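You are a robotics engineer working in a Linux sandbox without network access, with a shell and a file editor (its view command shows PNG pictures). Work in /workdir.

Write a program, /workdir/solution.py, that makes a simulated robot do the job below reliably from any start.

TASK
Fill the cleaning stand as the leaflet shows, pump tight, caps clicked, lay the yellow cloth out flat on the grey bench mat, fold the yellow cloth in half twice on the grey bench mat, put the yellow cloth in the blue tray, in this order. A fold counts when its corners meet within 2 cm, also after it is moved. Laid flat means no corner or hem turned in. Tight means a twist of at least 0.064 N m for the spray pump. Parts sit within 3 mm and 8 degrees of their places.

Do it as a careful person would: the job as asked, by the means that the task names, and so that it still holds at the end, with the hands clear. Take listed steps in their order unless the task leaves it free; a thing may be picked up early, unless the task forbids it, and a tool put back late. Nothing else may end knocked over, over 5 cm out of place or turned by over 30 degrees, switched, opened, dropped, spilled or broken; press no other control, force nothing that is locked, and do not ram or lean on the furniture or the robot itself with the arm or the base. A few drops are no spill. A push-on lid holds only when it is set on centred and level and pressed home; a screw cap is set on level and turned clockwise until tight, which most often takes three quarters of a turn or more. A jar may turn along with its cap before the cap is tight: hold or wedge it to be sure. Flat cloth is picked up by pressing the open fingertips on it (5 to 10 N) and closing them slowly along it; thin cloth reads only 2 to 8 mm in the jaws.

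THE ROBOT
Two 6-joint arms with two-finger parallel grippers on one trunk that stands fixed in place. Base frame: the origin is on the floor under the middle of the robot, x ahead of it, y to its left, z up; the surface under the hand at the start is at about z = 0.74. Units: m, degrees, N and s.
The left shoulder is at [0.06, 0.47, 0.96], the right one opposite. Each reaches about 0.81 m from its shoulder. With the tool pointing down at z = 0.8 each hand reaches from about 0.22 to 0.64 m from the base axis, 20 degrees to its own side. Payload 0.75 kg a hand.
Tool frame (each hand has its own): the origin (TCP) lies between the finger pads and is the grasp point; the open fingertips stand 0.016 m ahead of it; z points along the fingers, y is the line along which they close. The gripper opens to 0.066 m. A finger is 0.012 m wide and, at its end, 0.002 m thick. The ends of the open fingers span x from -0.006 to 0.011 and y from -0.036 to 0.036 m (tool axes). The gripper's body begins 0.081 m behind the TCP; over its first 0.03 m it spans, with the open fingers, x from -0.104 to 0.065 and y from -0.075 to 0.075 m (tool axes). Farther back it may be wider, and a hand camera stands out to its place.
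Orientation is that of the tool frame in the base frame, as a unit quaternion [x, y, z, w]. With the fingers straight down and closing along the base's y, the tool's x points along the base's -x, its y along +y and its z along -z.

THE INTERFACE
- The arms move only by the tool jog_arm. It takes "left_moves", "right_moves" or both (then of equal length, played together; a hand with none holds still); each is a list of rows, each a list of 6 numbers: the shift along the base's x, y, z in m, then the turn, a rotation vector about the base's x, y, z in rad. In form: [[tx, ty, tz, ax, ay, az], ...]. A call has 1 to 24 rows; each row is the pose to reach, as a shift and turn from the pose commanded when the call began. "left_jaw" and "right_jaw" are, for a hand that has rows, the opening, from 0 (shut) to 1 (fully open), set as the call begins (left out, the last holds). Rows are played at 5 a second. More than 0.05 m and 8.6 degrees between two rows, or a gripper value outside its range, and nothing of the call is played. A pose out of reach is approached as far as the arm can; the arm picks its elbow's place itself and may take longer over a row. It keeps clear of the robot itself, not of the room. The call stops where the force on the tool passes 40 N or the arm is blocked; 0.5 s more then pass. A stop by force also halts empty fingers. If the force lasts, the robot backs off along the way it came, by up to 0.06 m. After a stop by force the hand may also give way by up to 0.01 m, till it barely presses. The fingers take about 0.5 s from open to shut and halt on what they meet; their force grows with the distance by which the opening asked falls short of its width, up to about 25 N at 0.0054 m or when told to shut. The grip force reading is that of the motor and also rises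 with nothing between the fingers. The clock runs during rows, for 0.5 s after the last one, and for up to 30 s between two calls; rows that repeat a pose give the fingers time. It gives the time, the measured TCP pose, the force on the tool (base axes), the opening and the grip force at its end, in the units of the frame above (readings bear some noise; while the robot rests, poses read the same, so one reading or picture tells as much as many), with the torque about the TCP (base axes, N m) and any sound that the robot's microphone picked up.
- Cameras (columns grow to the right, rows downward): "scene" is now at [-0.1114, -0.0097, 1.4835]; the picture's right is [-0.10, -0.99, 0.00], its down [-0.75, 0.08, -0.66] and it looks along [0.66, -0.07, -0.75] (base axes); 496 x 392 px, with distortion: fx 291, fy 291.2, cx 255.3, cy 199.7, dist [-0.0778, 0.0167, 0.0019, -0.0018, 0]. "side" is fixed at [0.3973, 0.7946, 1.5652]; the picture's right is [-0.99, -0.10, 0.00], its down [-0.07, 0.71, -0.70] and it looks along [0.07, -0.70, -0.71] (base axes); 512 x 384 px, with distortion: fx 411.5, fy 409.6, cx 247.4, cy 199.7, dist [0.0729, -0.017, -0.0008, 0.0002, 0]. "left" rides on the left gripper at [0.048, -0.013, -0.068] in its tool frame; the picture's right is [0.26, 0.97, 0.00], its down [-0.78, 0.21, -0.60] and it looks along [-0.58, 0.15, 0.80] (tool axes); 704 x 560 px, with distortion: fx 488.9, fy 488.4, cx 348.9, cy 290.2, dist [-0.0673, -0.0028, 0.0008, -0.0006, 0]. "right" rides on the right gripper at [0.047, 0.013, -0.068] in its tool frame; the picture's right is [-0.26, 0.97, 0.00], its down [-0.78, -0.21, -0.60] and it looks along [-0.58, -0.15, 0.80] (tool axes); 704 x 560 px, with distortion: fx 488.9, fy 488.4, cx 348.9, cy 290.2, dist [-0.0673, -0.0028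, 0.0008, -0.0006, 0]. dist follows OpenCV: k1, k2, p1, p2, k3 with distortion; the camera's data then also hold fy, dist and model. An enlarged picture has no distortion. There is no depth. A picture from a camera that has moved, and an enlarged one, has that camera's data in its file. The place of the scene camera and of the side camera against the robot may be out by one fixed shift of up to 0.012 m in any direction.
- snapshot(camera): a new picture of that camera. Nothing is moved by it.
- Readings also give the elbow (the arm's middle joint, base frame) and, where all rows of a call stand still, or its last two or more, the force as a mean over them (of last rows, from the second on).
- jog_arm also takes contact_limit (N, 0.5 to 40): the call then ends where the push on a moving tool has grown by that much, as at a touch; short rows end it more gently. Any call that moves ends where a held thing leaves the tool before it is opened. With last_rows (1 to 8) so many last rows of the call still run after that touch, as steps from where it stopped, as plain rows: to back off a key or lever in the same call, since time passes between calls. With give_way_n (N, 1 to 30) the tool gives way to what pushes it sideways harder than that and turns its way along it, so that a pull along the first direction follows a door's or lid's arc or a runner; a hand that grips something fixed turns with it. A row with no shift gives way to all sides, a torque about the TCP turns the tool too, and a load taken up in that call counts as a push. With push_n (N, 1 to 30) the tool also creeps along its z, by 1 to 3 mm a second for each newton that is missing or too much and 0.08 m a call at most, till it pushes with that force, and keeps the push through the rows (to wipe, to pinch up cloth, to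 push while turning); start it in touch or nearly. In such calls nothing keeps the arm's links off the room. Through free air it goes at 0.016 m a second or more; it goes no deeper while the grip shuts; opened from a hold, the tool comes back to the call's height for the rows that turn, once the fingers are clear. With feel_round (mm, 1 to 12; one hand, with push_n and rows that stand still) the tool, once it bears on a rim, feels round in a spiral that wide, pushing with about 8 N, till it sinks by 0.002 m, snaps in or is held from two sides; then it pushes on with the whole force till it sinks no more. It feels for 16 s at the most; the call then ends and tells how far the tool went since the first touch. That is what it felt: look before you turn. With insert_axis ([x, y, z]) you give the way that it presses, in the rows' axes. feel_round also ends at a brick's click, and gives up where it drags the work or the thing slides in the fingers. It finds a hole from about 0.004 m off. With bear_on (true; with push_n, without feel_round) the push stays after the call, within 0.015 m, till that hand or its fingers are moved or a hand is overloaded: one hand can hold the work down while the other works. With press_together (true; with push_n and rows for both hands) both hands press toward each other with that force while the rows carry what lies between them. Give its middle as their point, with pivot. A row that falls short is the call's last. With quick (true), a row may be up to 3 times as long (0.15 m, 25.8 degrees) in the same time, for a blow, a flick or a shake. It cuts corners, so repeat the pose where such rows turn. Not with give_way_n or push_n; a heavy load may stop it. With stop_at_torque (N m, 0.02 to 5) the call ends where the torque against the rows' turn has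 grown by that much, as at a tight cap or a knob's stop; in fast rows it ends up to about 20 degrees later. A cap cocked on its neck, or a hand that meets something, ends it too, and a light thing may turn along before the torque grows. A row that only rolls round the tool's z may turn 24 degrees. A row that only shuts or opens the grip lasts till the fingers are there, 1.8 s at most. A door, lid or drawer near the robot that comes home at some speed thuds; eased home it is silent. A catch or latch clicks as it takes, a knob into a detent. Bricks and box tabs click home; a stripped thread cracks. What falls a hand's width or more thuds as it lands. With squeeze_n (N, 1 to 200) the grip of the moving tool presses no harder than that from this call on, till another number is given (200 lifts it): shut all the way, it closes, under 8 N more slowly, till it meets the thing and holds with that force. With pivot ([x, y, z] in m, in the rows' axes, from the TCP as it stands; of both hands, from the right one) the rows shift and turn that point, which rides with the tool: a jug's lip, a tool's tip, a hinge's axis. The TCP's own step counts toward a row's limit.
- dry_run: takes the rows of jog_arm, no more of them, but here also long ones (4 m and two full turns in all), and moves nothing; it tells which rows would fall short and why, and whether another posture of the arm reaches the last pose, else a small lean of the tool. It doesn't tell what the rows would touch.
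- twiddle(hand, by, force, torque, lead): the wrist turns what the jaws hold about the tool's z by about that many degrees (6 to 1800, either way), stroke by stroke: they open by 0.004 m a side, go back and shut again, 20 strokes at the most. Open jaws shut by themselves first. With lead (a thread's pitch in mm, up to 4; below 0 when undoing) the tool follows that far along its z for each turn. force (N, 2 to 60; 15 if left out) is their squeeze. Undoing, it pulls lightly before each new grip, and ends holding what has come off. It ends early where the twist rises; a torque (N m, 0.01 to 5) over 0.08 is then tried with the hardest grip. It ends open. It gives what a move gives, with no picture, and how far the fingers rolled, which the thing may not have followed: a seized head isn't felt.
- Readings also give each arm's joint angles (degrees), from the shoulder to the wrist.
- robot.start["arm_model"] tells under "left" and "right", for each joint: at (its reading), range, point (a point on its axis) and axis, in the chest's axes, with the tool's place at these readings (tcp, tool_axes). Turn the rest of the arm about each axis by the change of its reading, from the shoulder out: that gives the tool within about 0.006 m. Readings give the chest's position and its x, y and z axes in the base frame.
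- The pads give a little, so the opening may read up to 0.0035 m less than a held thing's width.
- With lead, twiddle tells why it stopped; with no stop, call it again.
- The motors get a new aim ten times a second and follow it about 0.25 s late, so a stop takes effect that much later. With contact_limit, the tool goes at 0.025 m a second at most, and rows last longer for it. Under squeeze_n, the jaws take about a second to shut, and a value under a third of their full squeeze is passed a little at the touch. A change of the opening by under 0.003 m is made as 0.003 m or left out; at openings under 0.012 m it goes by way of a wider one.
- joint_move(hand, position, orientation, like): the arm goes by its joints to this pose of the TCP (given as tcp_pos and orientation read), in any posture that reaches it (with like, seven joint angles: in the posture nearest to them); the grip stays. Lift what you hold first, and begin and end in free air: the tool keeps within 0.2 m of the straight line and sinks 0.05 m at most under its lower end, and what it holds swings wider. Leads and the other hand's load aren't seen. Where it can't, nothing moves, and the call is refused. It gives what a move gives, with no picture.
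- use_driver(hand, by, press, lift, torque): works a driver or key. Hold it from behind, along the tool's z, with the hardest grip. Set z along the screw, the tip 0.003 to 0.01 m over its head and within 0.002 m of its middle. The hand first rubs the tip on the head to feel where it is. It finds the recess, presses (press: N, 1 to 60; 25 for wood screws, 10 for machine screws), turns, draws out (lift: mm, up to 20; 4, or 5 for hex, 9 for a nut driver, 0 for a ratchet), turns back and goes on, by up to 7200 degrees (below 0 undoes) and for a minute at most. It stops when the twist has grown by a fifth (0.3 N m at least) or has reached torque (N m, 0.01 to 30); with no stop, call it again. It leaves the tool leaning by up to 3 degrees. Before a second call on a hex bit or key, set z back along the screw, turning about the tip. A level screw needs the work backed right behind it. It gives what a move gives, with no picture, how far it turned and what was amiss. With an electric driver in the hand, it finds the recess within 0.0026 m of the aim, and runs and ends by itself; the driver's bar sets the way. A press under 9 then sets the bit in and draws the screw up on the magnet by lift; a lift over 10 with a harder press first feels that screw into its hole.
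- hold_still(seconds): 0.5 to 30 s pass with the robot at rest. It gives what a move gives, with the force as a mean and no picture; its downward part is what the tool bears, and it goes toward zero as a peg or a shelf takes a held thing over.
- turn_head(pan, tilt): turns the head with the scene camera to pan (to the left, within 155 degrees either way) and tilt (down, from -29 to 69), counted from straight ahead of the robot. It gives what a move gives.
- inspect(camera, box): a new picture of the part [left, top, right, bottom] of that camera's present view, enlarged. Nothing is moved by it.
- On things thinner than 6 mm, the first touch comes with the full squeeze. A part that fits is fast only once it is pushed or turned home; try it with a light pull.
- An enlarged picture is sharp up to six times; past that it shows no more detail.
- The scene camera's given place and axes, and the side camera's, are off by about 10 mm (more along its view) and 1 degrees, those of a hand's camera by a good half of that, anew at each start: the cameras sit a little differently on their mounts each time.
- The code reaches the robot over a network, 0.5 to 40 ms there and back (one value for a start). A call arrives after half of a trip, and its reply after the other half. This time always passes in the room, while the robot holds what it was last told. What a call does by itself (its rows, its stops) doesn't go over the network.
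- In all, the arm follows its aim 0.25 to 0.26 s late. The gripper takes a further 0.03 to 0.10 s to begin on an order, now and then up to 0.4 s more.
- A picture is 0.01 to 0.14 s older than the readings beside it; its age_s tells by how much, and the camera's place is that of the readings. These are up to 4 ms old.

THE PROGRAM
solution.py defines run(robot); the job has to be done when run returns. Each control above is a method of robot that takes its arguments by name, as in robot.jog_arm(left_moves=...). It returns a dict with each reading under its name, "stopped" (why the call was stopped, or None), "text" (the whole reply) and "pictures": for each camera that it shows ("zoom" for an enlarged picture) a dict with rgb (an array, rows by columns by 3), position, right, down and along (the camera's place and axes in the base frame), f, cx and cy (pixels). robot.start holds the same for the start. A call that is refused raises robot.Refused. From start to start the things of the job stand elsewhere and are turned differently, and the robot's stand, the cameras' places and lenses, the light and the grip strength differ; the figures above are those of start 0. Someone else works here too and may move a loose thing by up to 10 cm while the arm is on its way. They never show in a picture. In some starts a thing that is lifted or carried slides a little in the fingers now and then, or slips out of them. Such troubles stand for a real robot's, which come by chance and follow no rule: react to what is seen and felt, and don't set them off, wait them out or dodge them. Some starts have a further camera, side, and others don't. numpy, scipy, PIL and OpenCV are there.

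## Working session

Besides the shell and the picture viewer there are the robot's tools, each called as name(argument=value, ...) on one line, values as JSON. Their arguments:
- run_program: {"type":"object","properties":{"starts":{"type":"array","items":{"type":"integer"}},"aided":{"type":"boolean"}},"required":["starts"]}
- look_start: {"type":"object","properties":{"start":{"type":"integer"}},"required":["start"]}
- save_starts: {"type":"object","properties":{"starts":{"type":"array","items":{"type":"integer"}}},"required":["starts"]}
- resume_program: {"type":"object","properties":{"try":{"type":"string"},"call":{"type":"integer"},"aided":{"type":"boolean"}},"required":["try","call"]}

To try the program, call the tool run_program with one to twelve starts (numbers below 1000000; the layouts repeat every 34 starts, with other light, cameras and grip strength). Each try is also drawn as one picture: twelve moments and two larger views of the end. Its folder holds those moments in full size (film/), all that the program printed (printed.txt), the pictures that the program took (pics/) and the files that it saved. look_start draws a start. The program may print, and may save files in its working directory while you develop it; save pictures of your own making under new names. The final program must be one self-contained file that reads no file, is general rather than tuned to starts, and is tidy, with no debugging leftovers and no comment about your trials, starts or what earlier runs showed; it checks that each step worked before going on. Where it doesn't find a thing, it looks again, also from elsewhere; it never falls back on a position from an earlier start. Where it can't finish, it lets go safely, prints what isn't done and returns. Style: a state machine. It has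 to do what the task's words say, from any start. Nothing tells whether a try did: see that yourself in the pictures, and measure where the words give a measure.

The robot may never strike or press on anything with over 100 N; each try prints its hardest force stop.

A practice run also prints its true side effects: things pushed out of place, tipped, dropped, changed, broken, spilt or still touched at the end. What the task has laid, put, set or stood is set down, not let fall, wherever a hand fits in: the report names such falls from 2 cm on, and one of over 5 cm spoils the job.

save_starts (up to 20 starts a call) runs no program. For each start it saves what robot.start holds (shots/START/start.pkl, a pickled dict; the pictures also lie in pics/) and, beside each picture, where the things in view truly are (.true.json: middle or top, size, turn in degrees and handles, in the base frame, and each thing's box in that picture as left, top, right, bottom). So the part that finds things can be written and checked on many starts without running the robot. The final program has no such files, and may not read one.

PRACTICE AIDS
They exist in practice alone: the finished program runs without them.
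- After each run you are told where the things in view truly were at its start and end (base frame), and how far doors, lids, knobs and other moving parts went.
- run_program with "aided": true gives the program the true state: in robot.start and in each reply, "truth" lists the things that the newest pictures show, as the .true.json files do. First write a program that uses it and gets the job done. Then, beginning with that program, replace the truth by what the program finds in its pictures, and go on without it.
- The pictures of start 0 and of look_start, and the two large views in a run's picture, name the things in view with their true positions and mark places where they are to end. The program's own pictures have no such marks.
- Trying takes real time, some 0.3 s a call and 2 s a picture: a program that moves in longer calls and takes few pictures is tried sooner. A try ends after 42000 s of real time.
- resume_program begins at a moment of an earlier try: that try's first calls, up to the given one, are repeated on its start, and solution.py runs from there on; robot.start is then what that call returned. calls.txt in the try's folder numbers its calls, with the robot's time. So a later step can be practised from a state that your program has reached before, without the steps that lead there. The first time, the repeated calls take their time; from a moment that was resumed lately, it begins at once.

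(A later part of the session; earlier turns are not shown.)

```bash
cd /workdir/dev
python3 - <<'EOF'
from ed import *
sub('p80','''        self.shown = view.shows(view.project(self.points), 3)
''','''        pixels, clear = view.project(self.points), ndimage.distance_transform_cdt(~view.hidden)
        self.shown = view.shows(pixels, 3) & ((view.pick(clear, pixels) * view.pixel_size(self.points) > 0.003) | ~view.hidden.any())
''')
EOF
cat > t_sight.py <<'EOF'
"""replay the sightings of a run offline: t_sight.py RUN"""
from t_ev import *
for r in [r for run in sys.argv[1:] for r in folds(run)]:
    R=Run(r['dir']); L=r['layers']; c0=r['corners']['C']; seen=r['corners']['data']; out=''
    ends=r['ends'][0]['data']
    for k,e in enumerate(r['ends']):
        al=unit(ends[1]-ends[0]); way=folding_way(ends,L); outl=[]
        for n in range(e['n']-2,e['n']+1):
            if R.L[n][0] not in('snapshot','inspect') or L==2 and k>=2 and R.L[n][1]['args']['camera']=='scene': continue
            try: outl.append(Outline(masked(R,n),L))
            except Trouble: pass
        ends,h=square_corners(outl,ends,[unit(al*s-way) for s in (1,-1)],(0.07,0.025,0.014,0.025)[min(k,3)],0.04)
        F=np.array([way,al])*1e3
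        if L==2:
            o=np.argsort(length((c0-seen[1])[:,:2])); t=(e['C'][o[2:]]@F.T).max(0); out+=' | %d new %s old %s'%(h,F@ends[1]-t,F@e['data'][1]-t)
        else:
            H=[int(length((c0-c)[:,:2]).argmin()) for c in seen]; rest=[i for i in range(4) if i not in H]; Ly=[rest[int(length(c0[rest]-c0[i]).argmin())] for i in H]
            out+=' | %d new %s old %s'%(h,((ends-e['C'][Ly])@F.T).ravel(),((e['data']-e['C'][Ly])@F.T).ravel())
    print(r['dir'][9:],L,out)
EOF
python3 t_sight.py 017
```

```text
102 1  | 6 new [-2.  5. -1. 11.] old [-3.  4. -0. 10.] | 4 new [-1.  5. -2. 10.] old [-1.  5. -2.  8.] | 4 new [ 2.  4. -3.  9.] old [ 2.  7. -3.  9.]
102 2  | 3 new [ 8. -7.] old [ 8. -7.] | 6 new [ 8. -5.] old [ 8. -5.] | 4 new [ 10. -10.] old [ 9. -7.]
192 1  | 4 new [ 0.  8. -3.  8.] old [ 1.  9. -4.  9.] | 4 new [ 0.  8. -3.  8.] old [ 0.  8. -3.  9.] | 4 new [ 3.  7. -3.  7.] old [ 3.  7. -3.  7.]
192 2  | 1 new [ -6. -10.] old [ -6. -10.] | 5 new [ 9. -7.] old [ 9. -7.] | 2 new [ 7. -7.] old [  8. -18.]
78 1  | 6 new [ 2. -1.  2. -1.] old [ 2. -1.  2. -1.] | 6 new [ 3. -0.  2. -0.] old [ 3. -0.  2. -0.] | 6 new [ 2. -1.  3.  1.] old [ 2. -1.  3.  1.]
78 2  | 2 new [2. 0.] old [2. 0.] | 6 new [ 1. -1.] old [ 1. -1.] | 3 new [ 1. -7.] old [  1. -13.]
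80 1  | 4 new [23. -0. 32. 29.] old [23. -0. 32. 29.] | 4 new [ 9.  3. 32. 27.] old [ 9.  3. 32. 27.] | 3 new [17. -2. 30. 24.] old [17. -2. 30. 24.]
83 1  | 6 new [ 2. -0. -0. -1.] old [ 2. -0. -0. -0.] | 5 new [ 2. -0. -0.  0.] old [ 2. -0. -0.  0.] | 5 new [ 4. -0. -0.  1.] old [ 4. -0. -0.  1.]
83 2  | 4 new [ 0. -4.] old [ 0. -4.] | 8 new [ 0. -3.] old [ 0. -3.] | 3 new [ 0. -8.] old [  0. -12.]
```

```bash
cd /workdir/dev; python3 - <<'EOF'
from ed import *
# pinch geometry
sub('p85','''    def __init__(self, hem, inward, bite, layers=1):
        self.inward, self.bite, self.layers, self.opening = inward, bite, layers, bite + 0.008
        self.spot = at_height(hem + inward * (bite - self.opening / 2), TABLE)
''','''    def __init__(self, hem, inward, bite, layers=1, gap=0.008):
        self.inward, self.layers, self.opening, self.step = inward, layers, bite + gap, PINCH_STEP[layers]
        self.spot = at_height(hem + inward * (bite - self.opening / 2), TABLE)
''')
sub('p85','(self.layers * LAYER - 0.001) / self.opening','self.step / self.opening')
sub('p85','''LEAST_GAP, GOOD_GAP = 0.036, 0.06  # between the two arms
''','''LEAST_GAP, GOOD_GAP = 0.036, 0.06  # between the two arms
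PINCH_STEP = {1: 0.003, 2: 0.013, 4: 0.015}  # by how much the finger on so many layers stands higher than the one beside them
''')
# room for laying
cut('p85','''        hem = np.outer(np.linspace(-1, 1, 16) * CLOTH_SIDE / 2, LEFT) + place + UP * 0.01''','''    def half_gap''','''        for ahead in np.arange(0.36, 0.265, -0.005):
            swept = patch(place + [0.26, -CLOTH_SIDE / 2, 0.01], AHEAD * (ahead - 0.26), LEFT * CLOTH_SIDE)
            if self.bench.room(swept, ["cloth", "tray"] * (ahead > 0.275) or self.bench.things).min() > 0.006:
                spots = [(ahead, HANGING + 0.03)] + laying_line(ahead, min(BITE, ahead - 0.28), HANGING)
                with suppress(Trouble):
                    return [self.level_with(pinches, place, half, turning, *spot) for spot in spots]
        raise Trouble("there is no room to lay the cloth out")

''')
sub('p85','''            if self.bench.room(swept, ["cloth", "tray"] * (ahead > 0.275) or self.bench.things).min() > 0.006:''','''            if ahead < 0.285 or self.bench.room(swept, ["cloth", "tray"]).min() > 0.006:''')
sub('p85','''            gain = ramp(length(pull), 0.03, 0.1) * (1 - 0.5 * unit(pull) @ corner.inward) / 1.5
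            options.append((trust(corner) * (1 + corner.sharpness if stuck else 0.25 * gain + 0.02), (corner,)))''','''            gain = ramp(length(pull), 0.03, 0.1) * (1 - 0.5 * unit(pull) @ corner.inward) / 1.5
            gain *= ramp(outline.area / CLOTH_SIDE ** 2, 0.85, 0.65)
            options.append((trust(corner) * (1 + corner.sharpness if stuck else 0.25 * gain + 0.01), (corner,)))''')
cut('p85','FLAP_LOSS = ','def folding_way','''# For a fold of so many layers: the bite, how far from the corner it is taken, and how far outside the hem the finger starts.
FOLD_PINCH = {1: (BITE, BESIDE, 0.008), 2: (0.048, 0.024, 0.005)}
FLAP_LOSS = {1: 0.0, 2: 0.002}  # by how much the hem lands short of where it was pinched
LEVEL_RUN = {1: 0.028, 2: 0.004}  # the held side comes down at 45 degrees, and is drawn level for this last stretch
# The second fold takes more length from the outer layer than from the inner one. The first fold is made with its upper
# layer that far ahead, so that both ends of the strip share the difference.
LEAD = 0.007
STACK_BITE = 0.052


''')
sub('p85','''        along = unit(quad[1] - quad[0])
        pinches = {hand: Pinch(corner + along * SIDE[hand] * BESIDE, np.cross(UP, along), BITE, layers)
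''','''        along, (bite, beside, gap) = unit(quad[1] - quad[0]), FOLD_PINCH[layers]
        pinches = {hand: Pinch(corner + along * SIDE[hand] * beside, np.cross(UP, along), bite, layers, gap)
''')
cut('p85','    def sight_ends','    def take_corners','''    def sight_ends(self, ends, reach, layers, cameras=("scene", *HANDS)):
        """Where the ends of the side that lies on the table are, as far as these cameras see them."""
        along, way, outlines = unit(ends[1] - ends[0]), folding_way(ends, layers), []
        for camera in cameras:
            view = self.cell.view(camera, ends if camera == "scene" else None, 0.08)
            with suppress(Trouble):
                outlines.append(Outline(view, layers))
        seen, hems = square_corners(outlines, ends, [unit(along * side - way) for side in (1, -1)], reach, 0.04)
        note("  ends", hems, (seen - ends)[:, :2] * 1e3)
        probe("ends", seen)
        return seen

    def follow_ends(self, ends, layers):
        """The ends, as far as the folding has dragged them along; the fingers are too near to show more."""
        way = folding_way(ends, layers)
        return ends + np.outer((self.sight_ends(ends, 0.02, layers, HANDS) - ends) @ way, way)

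''')
cut('p85','    def take_corners','    def stow','''    def take_corners(self, quad, pinches):
        """Take the near side, and note how far from its corners each hand holds it; returns the side's length."""
        along, inward = unit(quad[1] - quad[0]), pinches["left"].inward
        corners = [self.sight_corner(near, pinches[hand], corner, unit(inward + along * SIDE[hand]))
                   for (hand, near), corner in zip(self.peek(pinches).items(), quad)]
        probe("corners", corners)
        self.take(pinches)
        for pinch, corner in zip(pinches.values(), corners):
            pinch.flap, pinch.beside = (pinch.pinned - corner) @ inward, (pinch.pinned - corner) @ along
        note("  flaps", {h: (p.flap * 1e3, p.beside * 1e3, self.cell.arms[h].width * 1e3) for h, p in pinches.items()})
        return length(corners[1] - corners[0])

    def short_of(self, pinches, ends, back):
        """Tool poses that far short of those from which the held corners drop onto the ends."""
        layers, along = pinches["left"].layers, unit(ends[1] - ends[0])
        way, z = folding_way(ends, layers), TABLE + 0.021 + 2 * layers * LAYER + max(back - LEVEL_RUN[layers], 0) * (back > 0)
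        tips = {hand: at_height(end + along * (pinch.beside + LEAD * (layers == 1))
                                - way * (pinch.flap - FLAP_LOSS[layers] + back), z)
                for (hand, pinch), end in zip(pinches.items(), ends)}
        turning = wrap(bearing(np.cross(UP, along)) - bearing(pinches["left"].inward))
        return self.posed(pinches, tips, turning, upright=layers == 1)

    def draw_over(self, pinches, ends, *backs):
        self.sweep([self.short_of(pinches, ends, back) for back in backs], 0.013)

    def land(self, pinches, ends, width):
        """Draw the held side over the lying half, and again where that has been dragged along; returns its ends."""
        layers = pinches["left"].layers
        for reach, backs in ((0.07, [0.125]), (0.025, [0.08, 0.05, 0.028])):
            ends = self.sight_ends(ends, reach, layers)
            if layers == 2:
                ends[0] = ends[1] + unit(ends[0] - ends[1]) * width
            self.draw_over(pinches, ends, *backs)
        ends = self.follow_ends(ends, layers)
        self.draw_over(pinches, ends, 0.012, 0)
        for _ in range(2):
            aimed, ends = ends, self.follow_ends(ends, layers)
            if length(ends - aimed).max() < 0.005:
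                break
            self.draw_over(pinches, ends, 0.05, 0.028, 0.012, 0)
        return ends

    def fold(self, quad, pinches, waypoints, ends):
        """Take the near side along the waypoints, and lay it down so that the corners meet."""
        layers = pinches["left"].layers
        note("  FOLD", layers, ends)
        width = self.take_corners(quad, pinches)
        self.sweep(waypoints[:-4], 0.025)
        self.sweep(waypoints[-4:], 0.015)
        ends = self.land(pinches, ends, width)
        probe("folded", (pinches, ends))
        self.open_sides[layers - 1] = folding_way(ends, layers)
        self.let_go(self.open_sides[layers - 1])
        probe("released")

''')
EOF
grep -n "\.bite" ../parts/*.py; cat mock3.py | head -80; python3 t_cplan.py 2>&1 | cut -c1-170
```

```text
"""mock run with the probes of e9"""
import os,sys
os.makedirs('/tmp/x_start3',exist_ok=True)
from mock import *
os.chdir('/tmp/x_start3')
G=sol.__dict__; G.update(pickle=pickle,sys=sys); exec(open('/workdir/dev/e9.py').read(),G)
M=Mock(); G['TAP']=M; J=G['JOB']=Job(M); b,tr=layout(3); real=G['probe']
for n in MOUNTS: b.things[n].pose=seat_of(n,b.things[MOUNTS[n][0]])
J.bench.things,J.bench.mat=b.things,b.mat; F=J.folder; pl=F.work_place()+UP*0.004; X,Y=AHEAD,LEFT
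sol.note=lambda *a:0
def rect(x0,x1,y0,y1): M.poly=np.array([pl+X*x0+Y*y1,pl+X*x0+Y*y0,pl+X*x1+Y*y0,pl+X*x1+Y*y1])
def probe(tag,*a):
    if tag=='taken' and J.folds_made==1: M.poly=F.strip_places()[0]+UP*0.006
    if tag=='folded' and J.folds_made==2: q=M.poly; M.poly=np.array([(q[0]+q[3])/2,(q[1]+q[2])/2,q[2],q[3]])-X*0.06
    if tag=='laid': rect(0,.297,-.148,.148)
    if tag=='stack down': M.poly=M.poly-M.poly.mean(0)+tr+UP*0.02
    M.truth['yellow cloth']=dict(own_corners=M.poly,lies_open=1,top_z=.75); real(tag,*a)
sol.probe=probe; rect(0.05,0.2,-.14,.14)
st=J.judge_cloth; k=0
while st and k<12: print(st.__name__,'%.0f'%M.t,M.n,end='; '); st=st(); k+=1
 0 0.49 -0.33 pl 0.326 +0.290 |h lay 0.34 50 |f1 -90/4 -90/4 y-0.06 th0 max 50 44 rel 17,19 |f2 -96/28 -82/33 g55|stow 5.4s
 1 0.45 -0.28 pl 0.278 +0.290 |h lay 0.34 35 |f1 -90/4 -90/4 y-0.03 th0 max 41 37 rel 12,16 |f2 70/24 -67/33 g60|stow 3.4s
 2 0.45 -0.43 pl 0.268 +0.280 |nohang cloth is out lay 0.36 60 |f1 -90/4 -90/4 y-0.09 th0 max 53 28 rel 20,7 |f2 -111/28 -67/33 g60|stow 2.6s
 3 0.45 -0.38 pl 0.278 +0.290 |h lay 0.33 48 |f1 -90/4 -90/4 y-0.06 th0 max 44 32 rel 14,10 |f2 -111/28 -67/33 g60|stow 3.2s
 4 0.45 -0.38 pl 0.278 +0.290 |h lay 0.35 52 |f1 -90/4 -90/4 y-0.06 th0 max 44 32 rel 14,10 |f2 -111/28 -67/33 g60|stow 3.4s
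 5 0.45 -0.33 pl 0.268 +0.290 |nohang cloth is out lay 0.28 29 |f1 -90/4 -90/4 y-0.09 th0 max 53 28 rel 20,7 |f2 -111/28 -67/33 g60|stow 2.5s
 6 0.40 -0.33 pl 0.263 +0.290 |h lay 0.31 32 |f1 -90/4 -90/4 y-0.06 th0 max 45 32 rel 14,10 |f2 -111/28 -67/33 g60|stow 2.2s
 7 0.45 -0.43 pl 0.278 +0.290 |nohang cloth is out lay 0.34 56 |f1 -90/4 -90/4 y-0.07 th0 max 49 27 rel 17,9 |f2 -111/28 -67/33 g60|stow 2.7s
 8 0.40 -0.43 pl 0.263 +0.290 |nohang cloth is out lay 0.30 49 |f1 -90/4 -90/4 y-0.07 th0 max 49 29 rel 17,17 |f2 -111/28 -67/33 g60|stow 2.0s
 9 0.45 -0.38 pl 0.278 +0.290 |h lay 0.34 48 |f1 -90/4 -90/4 y-0.06 th0 max 44 32 rel 14,10 |f2 -111/28 -67/33 g60|stow 3.2s
10 0.45 -0.48 pl 0.268 +0.290 |nohang cloth is out lay 0.33 65 |f1 -90/4 -90/4 y-0.12 th0 max 64 20 rel 26,10 |f2 -111/28 -67/33 g60|stow 2.6s
11 0.45 -0.48 pl 0.278 +0.290 |nohang cloth is out lay 0.36 78 |f1 -90/4 -90/4 y-0.08 th-12 max 51 22 rel 18,9 |f2 73/24 -79/33 g59|stow 4.0s
12 0.45 -0.28 pl 0.278 +0.290 |h lay 0.33 36 |f1 -90/4 -90/4 y-0.03 th0 max 41 37 rel 12,16 |f2 70/24 -67/33 g60|stow 3.3s
13 0.45 -0.38 pl 0.278 +0.290 |h lay 0.34 48 |f1 -90/4 -90/4 y-0.06 th0 max 44 32 rel 14,10 |f2 -111/28 -67/33 g60|stow 3.0s
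14 0.45 -0.38 pl 0.278 +0.290 |nohang cloth is out lay 0.34 48 |f1 -90/4 -90/4 y-0.06 th0 max 44 32 rel 14,10 |f2 -111/28 -67/33 g60|stow 2.8s
15 0.45 -0.38 pl 0.278 +0.290 |h lay 0.34 48 |f1 -90/4 -90/4 y-0.06 th0 max 44 32 rel 14,10 |f2 -111/28 -67/33 g60|stow 3.0s
16 0.49 -0.38 pl 0.326 +0.290 |h lay 0.34 59 |f1 -90/4 -90/4 y-0.06 th0 max 50 44 rel 17,19 |f2 -96/28 -82/33 g55|stow 5.1s
17 0.45 -0.38 pl 0.278 +0.290 |h lay 0.34 48 |f1 -90/4 -90/4 y-0.06 th0 max 44 32 rel 14,10 |f2 -111/28 -67/33 g60|stow 3.0s
18 0.40 -0.43 pl 0.263 +0.290 |nohang cloth is out lay 0.31 49 |f1 -90/4 -90/4 y-0.08 th0 max 53 28 rel 17,7 |f2 -111/28 -67/33 g60|stow 1.9s
19 0.45 -0.38 pl 0.278 +0.290 |h lay 0.34 48 |f1 -90/4 -90/4 y-0.06 th0 max 44 32 rel 14,10 |f2 -111/28 -67/33 g60|stow 2.9s
20 0.45 -0.38 pl 0.278 +0.290 |nohang cloth is out lay 0.34 48 |f1 -90/4 -90/4 y-0.06 th0 max 44 32 rel 14,10 |f2 -111/28 -67/33 g60|stow 2.7s
21 0.45 -0.28 pl 0.278 +0.290 |h lay 0.36 39 |f1 -90/4 -90/4 y-0.03 th0 max 41 37 rel 12,16 |f2 70/24 -67/33 g60|stow 3.2s
22 0.45 -0.48 pl 0.278 +0.290 |nohang cloth is out lay 0.34 69 |f1 -90/4 -90/4 y-0.10 th-6 max 58 21 rel 20,10 |f2 -104/33 -75/28 g60|stow 3.0s
23 0.45 -0.28 pl 0.278 +0.290 |h lay 0.34 35 |f1 -90/4 -90/4 y-0.03 th0 max 41 37 rel 12,16 |f2 70/24 -67/33 g60|stow 3.5s
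24 0.49 -0.33 pl 0.326 +0.290 |h lay 0.34 51 |f1 -90/4 -90/4 y-0.06 th0 max 50 44 rel 17,19 |f2 -96/28 -82/33 g55|stow 5.1s
25 0.45 -0.53 pl 0.278 +0.290 |h lay 0.30 76 |f1 -91/11 -90/4 y-0.15 th-6 max 73 12 rel 35,9 |f2 -104/33 -75/28 g60|stow 3.3s
26 0.45 -0.38 pl 0.278 +0.290 |h lay 0.34 48 |f1 -90/4 -90/4 y-0.06 th0 max 44 32 rel 14,10 |f2 -111/28 -67/33 g60|stow 2.8s
27 0.45 -0.33 pl 0.278 +0.290 |h lay 0.34 40 |f1 -90/4 -90/4 y-0.06 th0 max 44 32 rel 14,10 |f2 -111/28 -67/33 g60|stow 2.9s
28 0.45 -0.38 pl 0.268 +0.290 |h lay 0.31 41 |f1 -90/4 -90/4 y-0.06 th0 max 44 32 rel 14,10 |f2 -111/28 -67/33 g60|stow 2.8s
29 0.44 -0.48 pl 0.278 +0.290 |nohang cloth is out lay 0.34 69 |f1 -90/4 -90/4 y-0.10 th-6 max 58 21 rel 20,10 |f2 -104/33 -75/28 g60|stow 3.2s
30 0.49 -0.38 pl 0.326 +0.290 |nohang cloth is out lay 0.34 59 |f1 -90/4 -90/4 y-0.06 th0 max 50 44 rel 17,19 |f2 -96/28 -82/33 g55|stow 4.8s
31 0.44 -0.38 pl 0.278 +0.290 |h lay 0.34 48 |f1 -90/4 -90/4 y-0.06 th0 max 44 32 rel 14,10 |f2 -111/28 -67/33 g60|stow 3.0s
32 0.49 -0.38 pl 0.326 +0.290 |h lay 0.34 59 |f1 -90/4 -90/4 y-0.06 th0 max 50 44 rel 17,19 |f2 -96/28 -82/33 g55|stow 5.2s
33 0.45 -0.28 pl 0.278 +0.290 |h lay 0.34 35 |f1 -90/4 -90/4 y-0.03 th0 max 41 37 rel 12,16 |f2 70/24 -67/33 g60|stow 3.2s
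```

```bash
cd /workdir/dev; cat > e13.py <<'EOF'
exec(open('/workdir/dev/e9.py').read())
VARS={'A':(.035,.024,.005,.013,0),'B':(.048,.024,.005,.013,0),'C':(.048,.024,.005,.018,1),'D':(.060,.024,.005,.013,0),'E':(.048,.024,.008,.007,0),'F':(.048,.024,-.005,.007,0)}
RUNS=(0.028,0.012,0.0,-0.012)
class XFolder(Folder):
    trials,mode,final=0,0,False
    def plan_second_fold(s,quad):
        if JOB.cloth_done==2:
            s.final=s.trials>=5 or TAP.t>800
            s.var='BC'[S%2] if s.final else 'ABCDEF'[(S+s.trials)%6]; v=VARS[s.var]
            FOLD_PINCH[2],PINCH_STEP[2],s.mode=v[:3],v[3],v[4]; LEVEL_RUN[2]=0.004 if s.final else RUNS[(S//2+s.trials)%4]
        return super().plan_second_fold(quad)
    def close_slowly(s,pinches):
        probe('pressed')
        if list(pinches.values())[0].layers!=2 or not s.mode: super().close_slowly(pinches)
        else:
            A=s.cell.arms
            for share in (0.65,0.3,0): s.cell.play({h:[A[h].aim+A[h].pushing(-UP*2.5*(share>0))]*(1 if share else 2) for h in pinches},{h:p.opening*share for h,p in pinches.items()})
        probe('closed')
    def fold(s,quad,pinches,waypoints,ends):
        if pinches['left'].layers==2: note('  VARIANT',s.var,LEVEL_RUN[2],s.final); pickle.dump(dict(tag='variant',n=TAP.n,var=s.var,run=LEVEL_RUN[2],final=s.final),open('events.pkl','ab'))
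        if pinches['left'].layers==1 or s.final: return super().fold(quad,pinches,waypoints,ends)
        s.trials+=1; width=s.take_corners(quad,pinches); s.sweep(waypoints,0.015)
        ends=s.land(pinches,ends,width); probe('folded',(pinches,ends))
        s.draw_over(pinches,ends,0.05,0.125)
        inward=pinches['left'].inward; mid=(pinches['left'].spot+pinches['right'].spot)/2; bite=FOLD_PINCH[2][0]; h=CLOTH_SIDE-bite
        start=quad[:2].mean(0); start=at_height(start+inward*(s.near_edge()+0.015-start[0]),TABLE); off=start+inward*((mid-start)@inward)
        side=patch(start+np.cross(UP,inward)*0.08+UP*0.01,inward*0.001,-np.cross(UP,inward)*0.16)
        a=next((a for a in np.arange(0.28,0.36,0.005) if s.bench.room(side+inward*a,['cloth','tray']).min()<0.012),0.36)
        line=[(0.15,h+0.05),(a,h+0.03)]+laying_line(a,min(bite,a-0.27),h)[:-1]+[(min(bite,a-0.27),0.022)]
        W=[s.posed(pinches,{k:p.spot-off+start+inward*x+UP*z for k,p in pinches.items()},upright=False) for x,z in line]
        s.sweep(W[:2],0.025); s.cell.grip(dict.fromkeys(HANDS,0),2); s.sweep(W[2:],0.018); s.let_go(-inward)
def exp(robot):
    global JOB
    JOB=Job(robot); JOB.folder=XFolder(JOB.bench); MOST_TRIES.update(fold=14)
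    may=JOB.may_try; JOB.may_try=lambda a,n=None: may(a,n) and (TAP.t<760 or a in('fold','stow') and TAP.t<960)
    JOB.run()
EOF
sed -e "s#exec(open('/workdir/dev/e9.py').read(),G)#exec(open('/workdir/dev/'+sys.argv[1]).read(),G)#" -e "s#^J.bench.things,J.bench.mat=b.things,b.mat;#J.bench.things,J.bench.mat=b.things,b.mat; J.folder=G.get('XFolder',Folder)(J.bench);#" -e "s#if tag=='folded' and J.folds_made==2:#if tag=='folded' and J.folds_made==2 and getattr(F,'final',1):#" -e 's/k<12/k<22/' -i mock3.py; time python3 mock3.py e13.py 2>&1 | tail -8
```

```text
    while st and k<22: print(st.__name__,'%.0f'%M.t,M.n,end='; '); st=st(); k+=1
                                                                      ~~^^
  File "/workdir/out/sol_src.py", line 3010, in spread
    self.folder.open_up(self.outline, boldness=min(0.15 * (self.tries["spread", None] - 1), 1.0))
    ~~~~~~~~~~~~~~~~~~~^^^^^^^^^^^^^^^^^^^^^^^^^^^^^^^^^^^^^^^^^^^^^^^^^^^^^^^^^^^^^^^^^^^^^^^^^^
  File "/workdir/out/sol_src.py", line 2574, in open_up
    raise Trouble("the cloth is not where it was")
sol.Trouble: the cloth is not where it was
real	0m12.432s
user	0m12.290s
sys	0m0.258s
```

```bash
cd /workdir/dev; cat mock.py | head -60; python3 mock3.py e13.py 2>&1 | head -3 | cut -c1-600;  python3 mock3.py e9.py 2>&1 | head -3 | cut -c1-600
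```

```text
"""kinematic mock robot with a drawn cloth, to catch slips of the pen in the cloth code"""
from t_plan import *
import sys
class Mock:
    class Refused(Exception): pass
    def __init__(s):
        L=read_log('/workdir/runs/013_start1'); s.pics={c:dict(p) for c,p in L[0][1]['pics'].items()}
        s.pics['scene']=[dict(e['pics']['scene']) for n,e in L if n=='snapshot' and 'scene' in e['pics']][0]
        s.size={'scene':(496,392),'left':(704,560),'right':(704,560)}
        s.cmd=dict(PARKED); s.w=dict.fromkeys(HANDS,0.066); s.poly=None; s.t=0; s.n=0; s.truth={}; s.cal=Calibration()
        s.start=s.reply(); s.start['pictures']={c:s.pic(c) for c in s.size}
    def q(s,h):
        q=inverse(h,s.cmd[h]); return q+Arm.give(type('A',(),{'hand':h}),q)[0]
    def reply(s,**k):
        r=dict(stopped=None,text='',pictures={},t=s.t); s.n+=1
        for h in HANDS:
            q=s.q(h); P=forward(h,q); sd=-1 if h=='left' else 1
            r.update({h+'_tcp_pos':P.p,h+'_orientation':Rotation.from_matrix(P.R).as_quat(),h+'_grip_width':s.w[h],h+'_contact_force':[0,0,0],h+'_wrist_torque':[0,0,0],
              h+'_joint angles':np.array([sd*q[0],q[1]-ELBOW_CRANK,0,q[2]+ELBOW_CRANK,sd*q[3],q[4],sd*q[5]])/DEG})
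        r.update(k); return r
    def pic(s,c,box=None):
        p=dict(s.pics[c]); W,H=s.size[c]
        if box:
            k=W/(box[2]-box[0]); p.update(f=p['f']*k,fy=p['f']*k,cx=(p['cx']-box[0])*k,cy=(p['cy']-box[1])*k,dist=np.zeros(5))
        p['rgb']=np.full((H,W,3),128,np.uint8); bs=given_pose(p) if c=='scene' else s.q(c); v=View(p,c,bs,s.cal.camera_pose(c,bs))
        if s.poly is not None:
            pts=np.concatenate([np.linspace(a,b,40) for a,b in zip(s.poly,np.roll(s.poly,-1,0))]); pts=pts[v.pose.local(pts)[:,2]>0.02]
            if len(pts)>2: cv2.fillPoly(p['rgb'],[np.rint(np.clip(v.project(pts),-3000,3000)).astype(np.int32)],(220,190,60))
        return p
    def snapshot(s,camera): return s.reply(pictures={camera:s.pic(camera)})
    def inspect(s,camera,box): return s.reply(pictures={'zoom':s.pic(camera,box)})
    def joint_move(s,hand,position,orientation,like): s.cmd[hand]=Pose(position,Rotation.from_quat(orientation).as_matrix()); s.t+=2; return s.reply()
    def jog_arm(s,**k):
        for h in HANDS:
            if h+'_moves' in k:
                M=np.array(k[h+'_moves']); P=s.cmd[h]; n=len(M); assert n<=24
                ps=[P]+[Pose(P.p+m[:3],turn(m[3:])@P.R) for m in M]
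                for a,b in zip(ps,ps[1:]): d=a.offset_to(b); assert length(d[:3])<0.05 and length(d[3:])<8.6*DEG
                s.cmd[h]=ps[-1]
                if h+'_jaw' in k: s.w[h]=max(0.004,k[h+'_jaw']*0.066)
        s.t+=n/5+0.5; return s.reply()
if __name__=='__main__':
    np.set_printoptions(precision=1,suppress=True,linewidth=200)
    s=int(sys.argv[1]); M=Mock(); J=Job(M); b,tr=layout(s)
    for n in MOUNTS: b.things[n].pose=seat_of(n,b.things[MOUNTS[n][0]])
    J.bench.things,J.bench.mat=b.things,b.mat; F=J.folder; pl=F.work_place()+UP*0.004; X,Y=AHEAD,LEFT
    sol.note=lambda *a:print('%.0f'%M.t,*a) if len(sys.argv)>2 or a[0][:7] in('  SHAPE','  ACTIO','  FOLD','STATE','Trouble') else 0
    def rect(x0,x1,y0,y1): M.poly=np.array([pl+X*x0+Y*y1,pl+X*x0+Y*y0,pl+X*x1+Y*y0,pl+X*x1+Y*y1])
    def probe(tag,*a):
        if tag=='taken' and J.folds_made==1: M.poly=F.strip_places()[0]+UP*0.006
        if tag=='folded' and J.folds_made==2: q=M.poly; M.poly=np.array([(q[0]+q[3])/2,(q[1]+q[2])/2,q[2],q[3]])-X*0.06
        if tag=='laid': rect(0,.297,-.148,.148)
        if tag=='stack down': M.poly=M.poly-M.poly.mean(0)+tr+UP*0.02
    sol.probe=probe; rect(0.05,0.2,-.14,.14)
    st=J.judge_cloth; k=0
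    while st and k<12: print(st.__name__,'%.0f'%M.t,M.n,'cpu %.1f'%time.process_time()); st=st(); k+=1
judge_cloth 0 1; spread 0 3; judge_cloth 42 37; fold 45 40; judge_cloth 80 77; fold 84 80; judge_cloth 123 118; fold 127 121; judge_cloth 167 159; fold 171 162; judge_cloth 211 200; fold 215 203; spread 215 203; judge_cloth 242 222; fold 245 225; spread 245 225; Traceback (most recent call last):
  File "/workdir/dev/mock3.py", line 20, in <module>
    while st and k<22: print(st.__name__,'%.0f'%M.t,M.n,end='; '); st=st(); k+=1
judge_cloth 0 1; spread 0 3; judge_cloth 42 37; fold 45 40; judge_cloth 80 77; fold 84 80; judge_cloth 109 115; stow 113 118; judge_cloth 143 144; finish 146 147; 
```

```bash
cd /workdir/dev; cat > t_y.py <<'EOF'
from t_plan import *
sol.note=lambda *a:None
class FakeCell:
    class calibration:
        offsets=staticmethod(lambda h:np.zeros(6))
VARS={'A':(.035,.024,.005,.013,0),'B':(.048,.024,.005,.013,0),'C':(.048,.024,.005,.018,1),'D':(.060,.024,.005,.013,0),'E':(.048,.024,.008,.007,0),'F':(.048,.024,-.005,.007,0),'B20':(.048,.02,.005,.013,0)}
for s in (3,0,6,25):
    b,tr=layout(s); b.cell=FakeCell
    for n in MOUNTS: b.things[n].pose=seat_of(n,b.things[MOUNTS[n][0]])
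    F=Folder(b); q=F.strip_places()[0]
    for dx,dw in ((0,0),(0.02,0),(0,0.008)):
      out='%d %.2f %.3f '%(s,dx,dw)
      for k,v in VARS.items():
        sol.FOLD_PINCH[2],sol.PINCH_STEP[2]=v[:3],v[3]; Q=q+AHEAD*dx; Q[0]-=LEFT*dw
        try: p=F.near_pinches(Q,2); out+='| %s g%.0f '%(k,F.arms_gap({h:x.tool for h,x in p.items()},0.045)*1e3)+' '.join('%d/%d'%(x.yaw/DEG,angle_between(x.tool.R[:,2],-UP)/DEG) for x in p.values())
        except Trouble as e: out+='| %s NO'%k
      print(out)
EOF
python3 t_y.py
```

```text
3 0.00 0.000 | A g60 -105/39 -75/34| B g60 -105/28 -75/32| C g60 75/27 -75/35| D g55 -90/27 -90/31| E g60 -90/30 -90/25| F g55 -90/26 -90/31| B20 g59 -105/24 -75/32
3 0.02 0.000 | A g58 -105/27 -75/34| B g55 -90/28 -90/32| C g59 -105/27 -75/35| D g55 -90/27 -90/31| E g60 -90/30 -90/25| F g60 -90/31 -90/26| B20 g60 -90/28 -90/32
3 0.00 0.008 | A g60 -105/39 -75/34| B g58 -105/28 -75/32| C g60 75/31 -75/35| D g60 -90/31 -90/31| E g60 -90/30 -90/30| F g60 -90/31 -90/31| B20 g60 -105/28 -75/32
0 0.00 0.000 | A g58 -90/30 -75/34| B g55 -90/28 -90/32| C g59 -90/31 -75/35| D g60 -90/31 -90/27| E g60 -90/30 -90/25| F g60 -90/31 -90/26| B20 g60 -90/28 -90/32
0 0.02 0.000 | A g58 -90/30 -75/34| B g55 -90/28 -90/32| C g59 -90/31 -75/35| D g60 -90/31 -90/27| E g60 -90/30 -90/25| F g60 -90/31 -90/26| B20 g60 -90/28 -90/32
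0 0.00 0.008 | A g52 -90/30 -75/34| B g60 -90/32 -90/32| C g52 -90/31 -75/35| D g60 -90/31 -90/31| E g60 -90/30 -90/30| F g60 -90/31 -90/31| B20 g55 -90/28 -90/32
6 0.00 0.000 | A NO| B g60 -105/28 -75/32| C g60 -105/39 -75/35| D g55 -90/27 -90/31| E g60 -90/30 -90/25| F g55 -90/26 -90/31| B20 g60 -105/28 -75/28
6 0.02 0.000 | A g58 -105/27 -75/34| B g55 -90/28 -90/32| C g59 -105/27 -75/35| D g55 -90/27 -90/31| E g60 -90/30 -90/25| F g60 -90/31 -90/26| B20 g60 -90/28 -90/32
6 0.00 0.008 | A NO| B g58 -105/28 -75/32| C g60 -105/39 -75/35| D g60 90/27 -90/31| E g60 -90/30 -90/30| F g60 -90/31 -90/31| B20 g60 -105/28 -75/32
25 0.00 0.000 | A NO| B g60 -96/32 -81/28| C NO| D g60 -96/31 -96/27| E g60 -96/30 -96/25| F g60 -96/31 -96/26| B20 g60 -96/28 -81/32
25 0.02 0.000 | A g60 -96/34 -81/30| B g60 -96/32 -96/28| C g60 -96/35 -81/31| D g60 -96/31 -96/27| E g60 -96/30 -96/25| F g60 -96/31 -96/26| B20 g60 -96/28 -96/32
25 0.00 0.008 | A NO| B g60 -96/32 -81/32| C NO| D g60 -96/31 -96/31| E g60 -96/30 -96/30| F g60 -96/31 -96/31| B20 g60 -96/32 -81/28
```

```bash
cd /workdir/dev; python3 - <<'EOF'
s=open('e13.py').read()
a=s.index("    def plan_second_fold"); b=s.index("    def close_slowly")
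s=s[:a]+'''    def plan_second_fold(s,quad):
        s.final=s.trials>=5 or TAP.t>800
        for var in ('BE' if JOB.cloth_done!=2 else 'BC'[S%2]+'BE' if s.final else 'ABCDEF'[(S+s.trials)%6]+'BE'):
            s.var=var; v=VARS[var]; FOLD_PINCH[2],PINCH_STEP[2],s.mode=v[:3],v[3],v[4]; LEVEL_RUN[2]=0.004 if s.final else RUNS[(S//2+s.trials)%4]
            with suppress(Trouble): return super().plan_second_fold(quad)
        raise Trouble('no variant')
'''+s[b:]
open('e13.py','w').write(s)
EOF
python3 mock3.py e13.py 2>&1 | head -3 | cut -c1-600; python3 mk.py e13.py; rm -rf ../parts_021; cp -r ../parts ../parts_021; df -h /workdir | tail -1; python3 -c "
for s in (39,42,62,73,87,91,97,111,130): print(s,s%34,end='; ')"
```

```text
judge_cloth 0 1; spread 0 3; judge_cloth 42 37; fold 45 40; judge_cloth 80 77; fold 84 80; judge_cloth 123 118; fold 127 121; judge_cloth 167 159; fold 171 162; judge_cloth 211 200; fold 215 203; judge_cloth 254 241; fold 258 244; judge_cloth 298 282; fold 302 285; judge_cloth 326 320; stow 330 323; judge_cloth 361 349; finish 363 352; 
/dev/vda        252G   11G   71G  13% /
39 5; 42 8; 62 28; 73 5; 87 19; 91 23; 97 29; 111 9; 130 28; 
```

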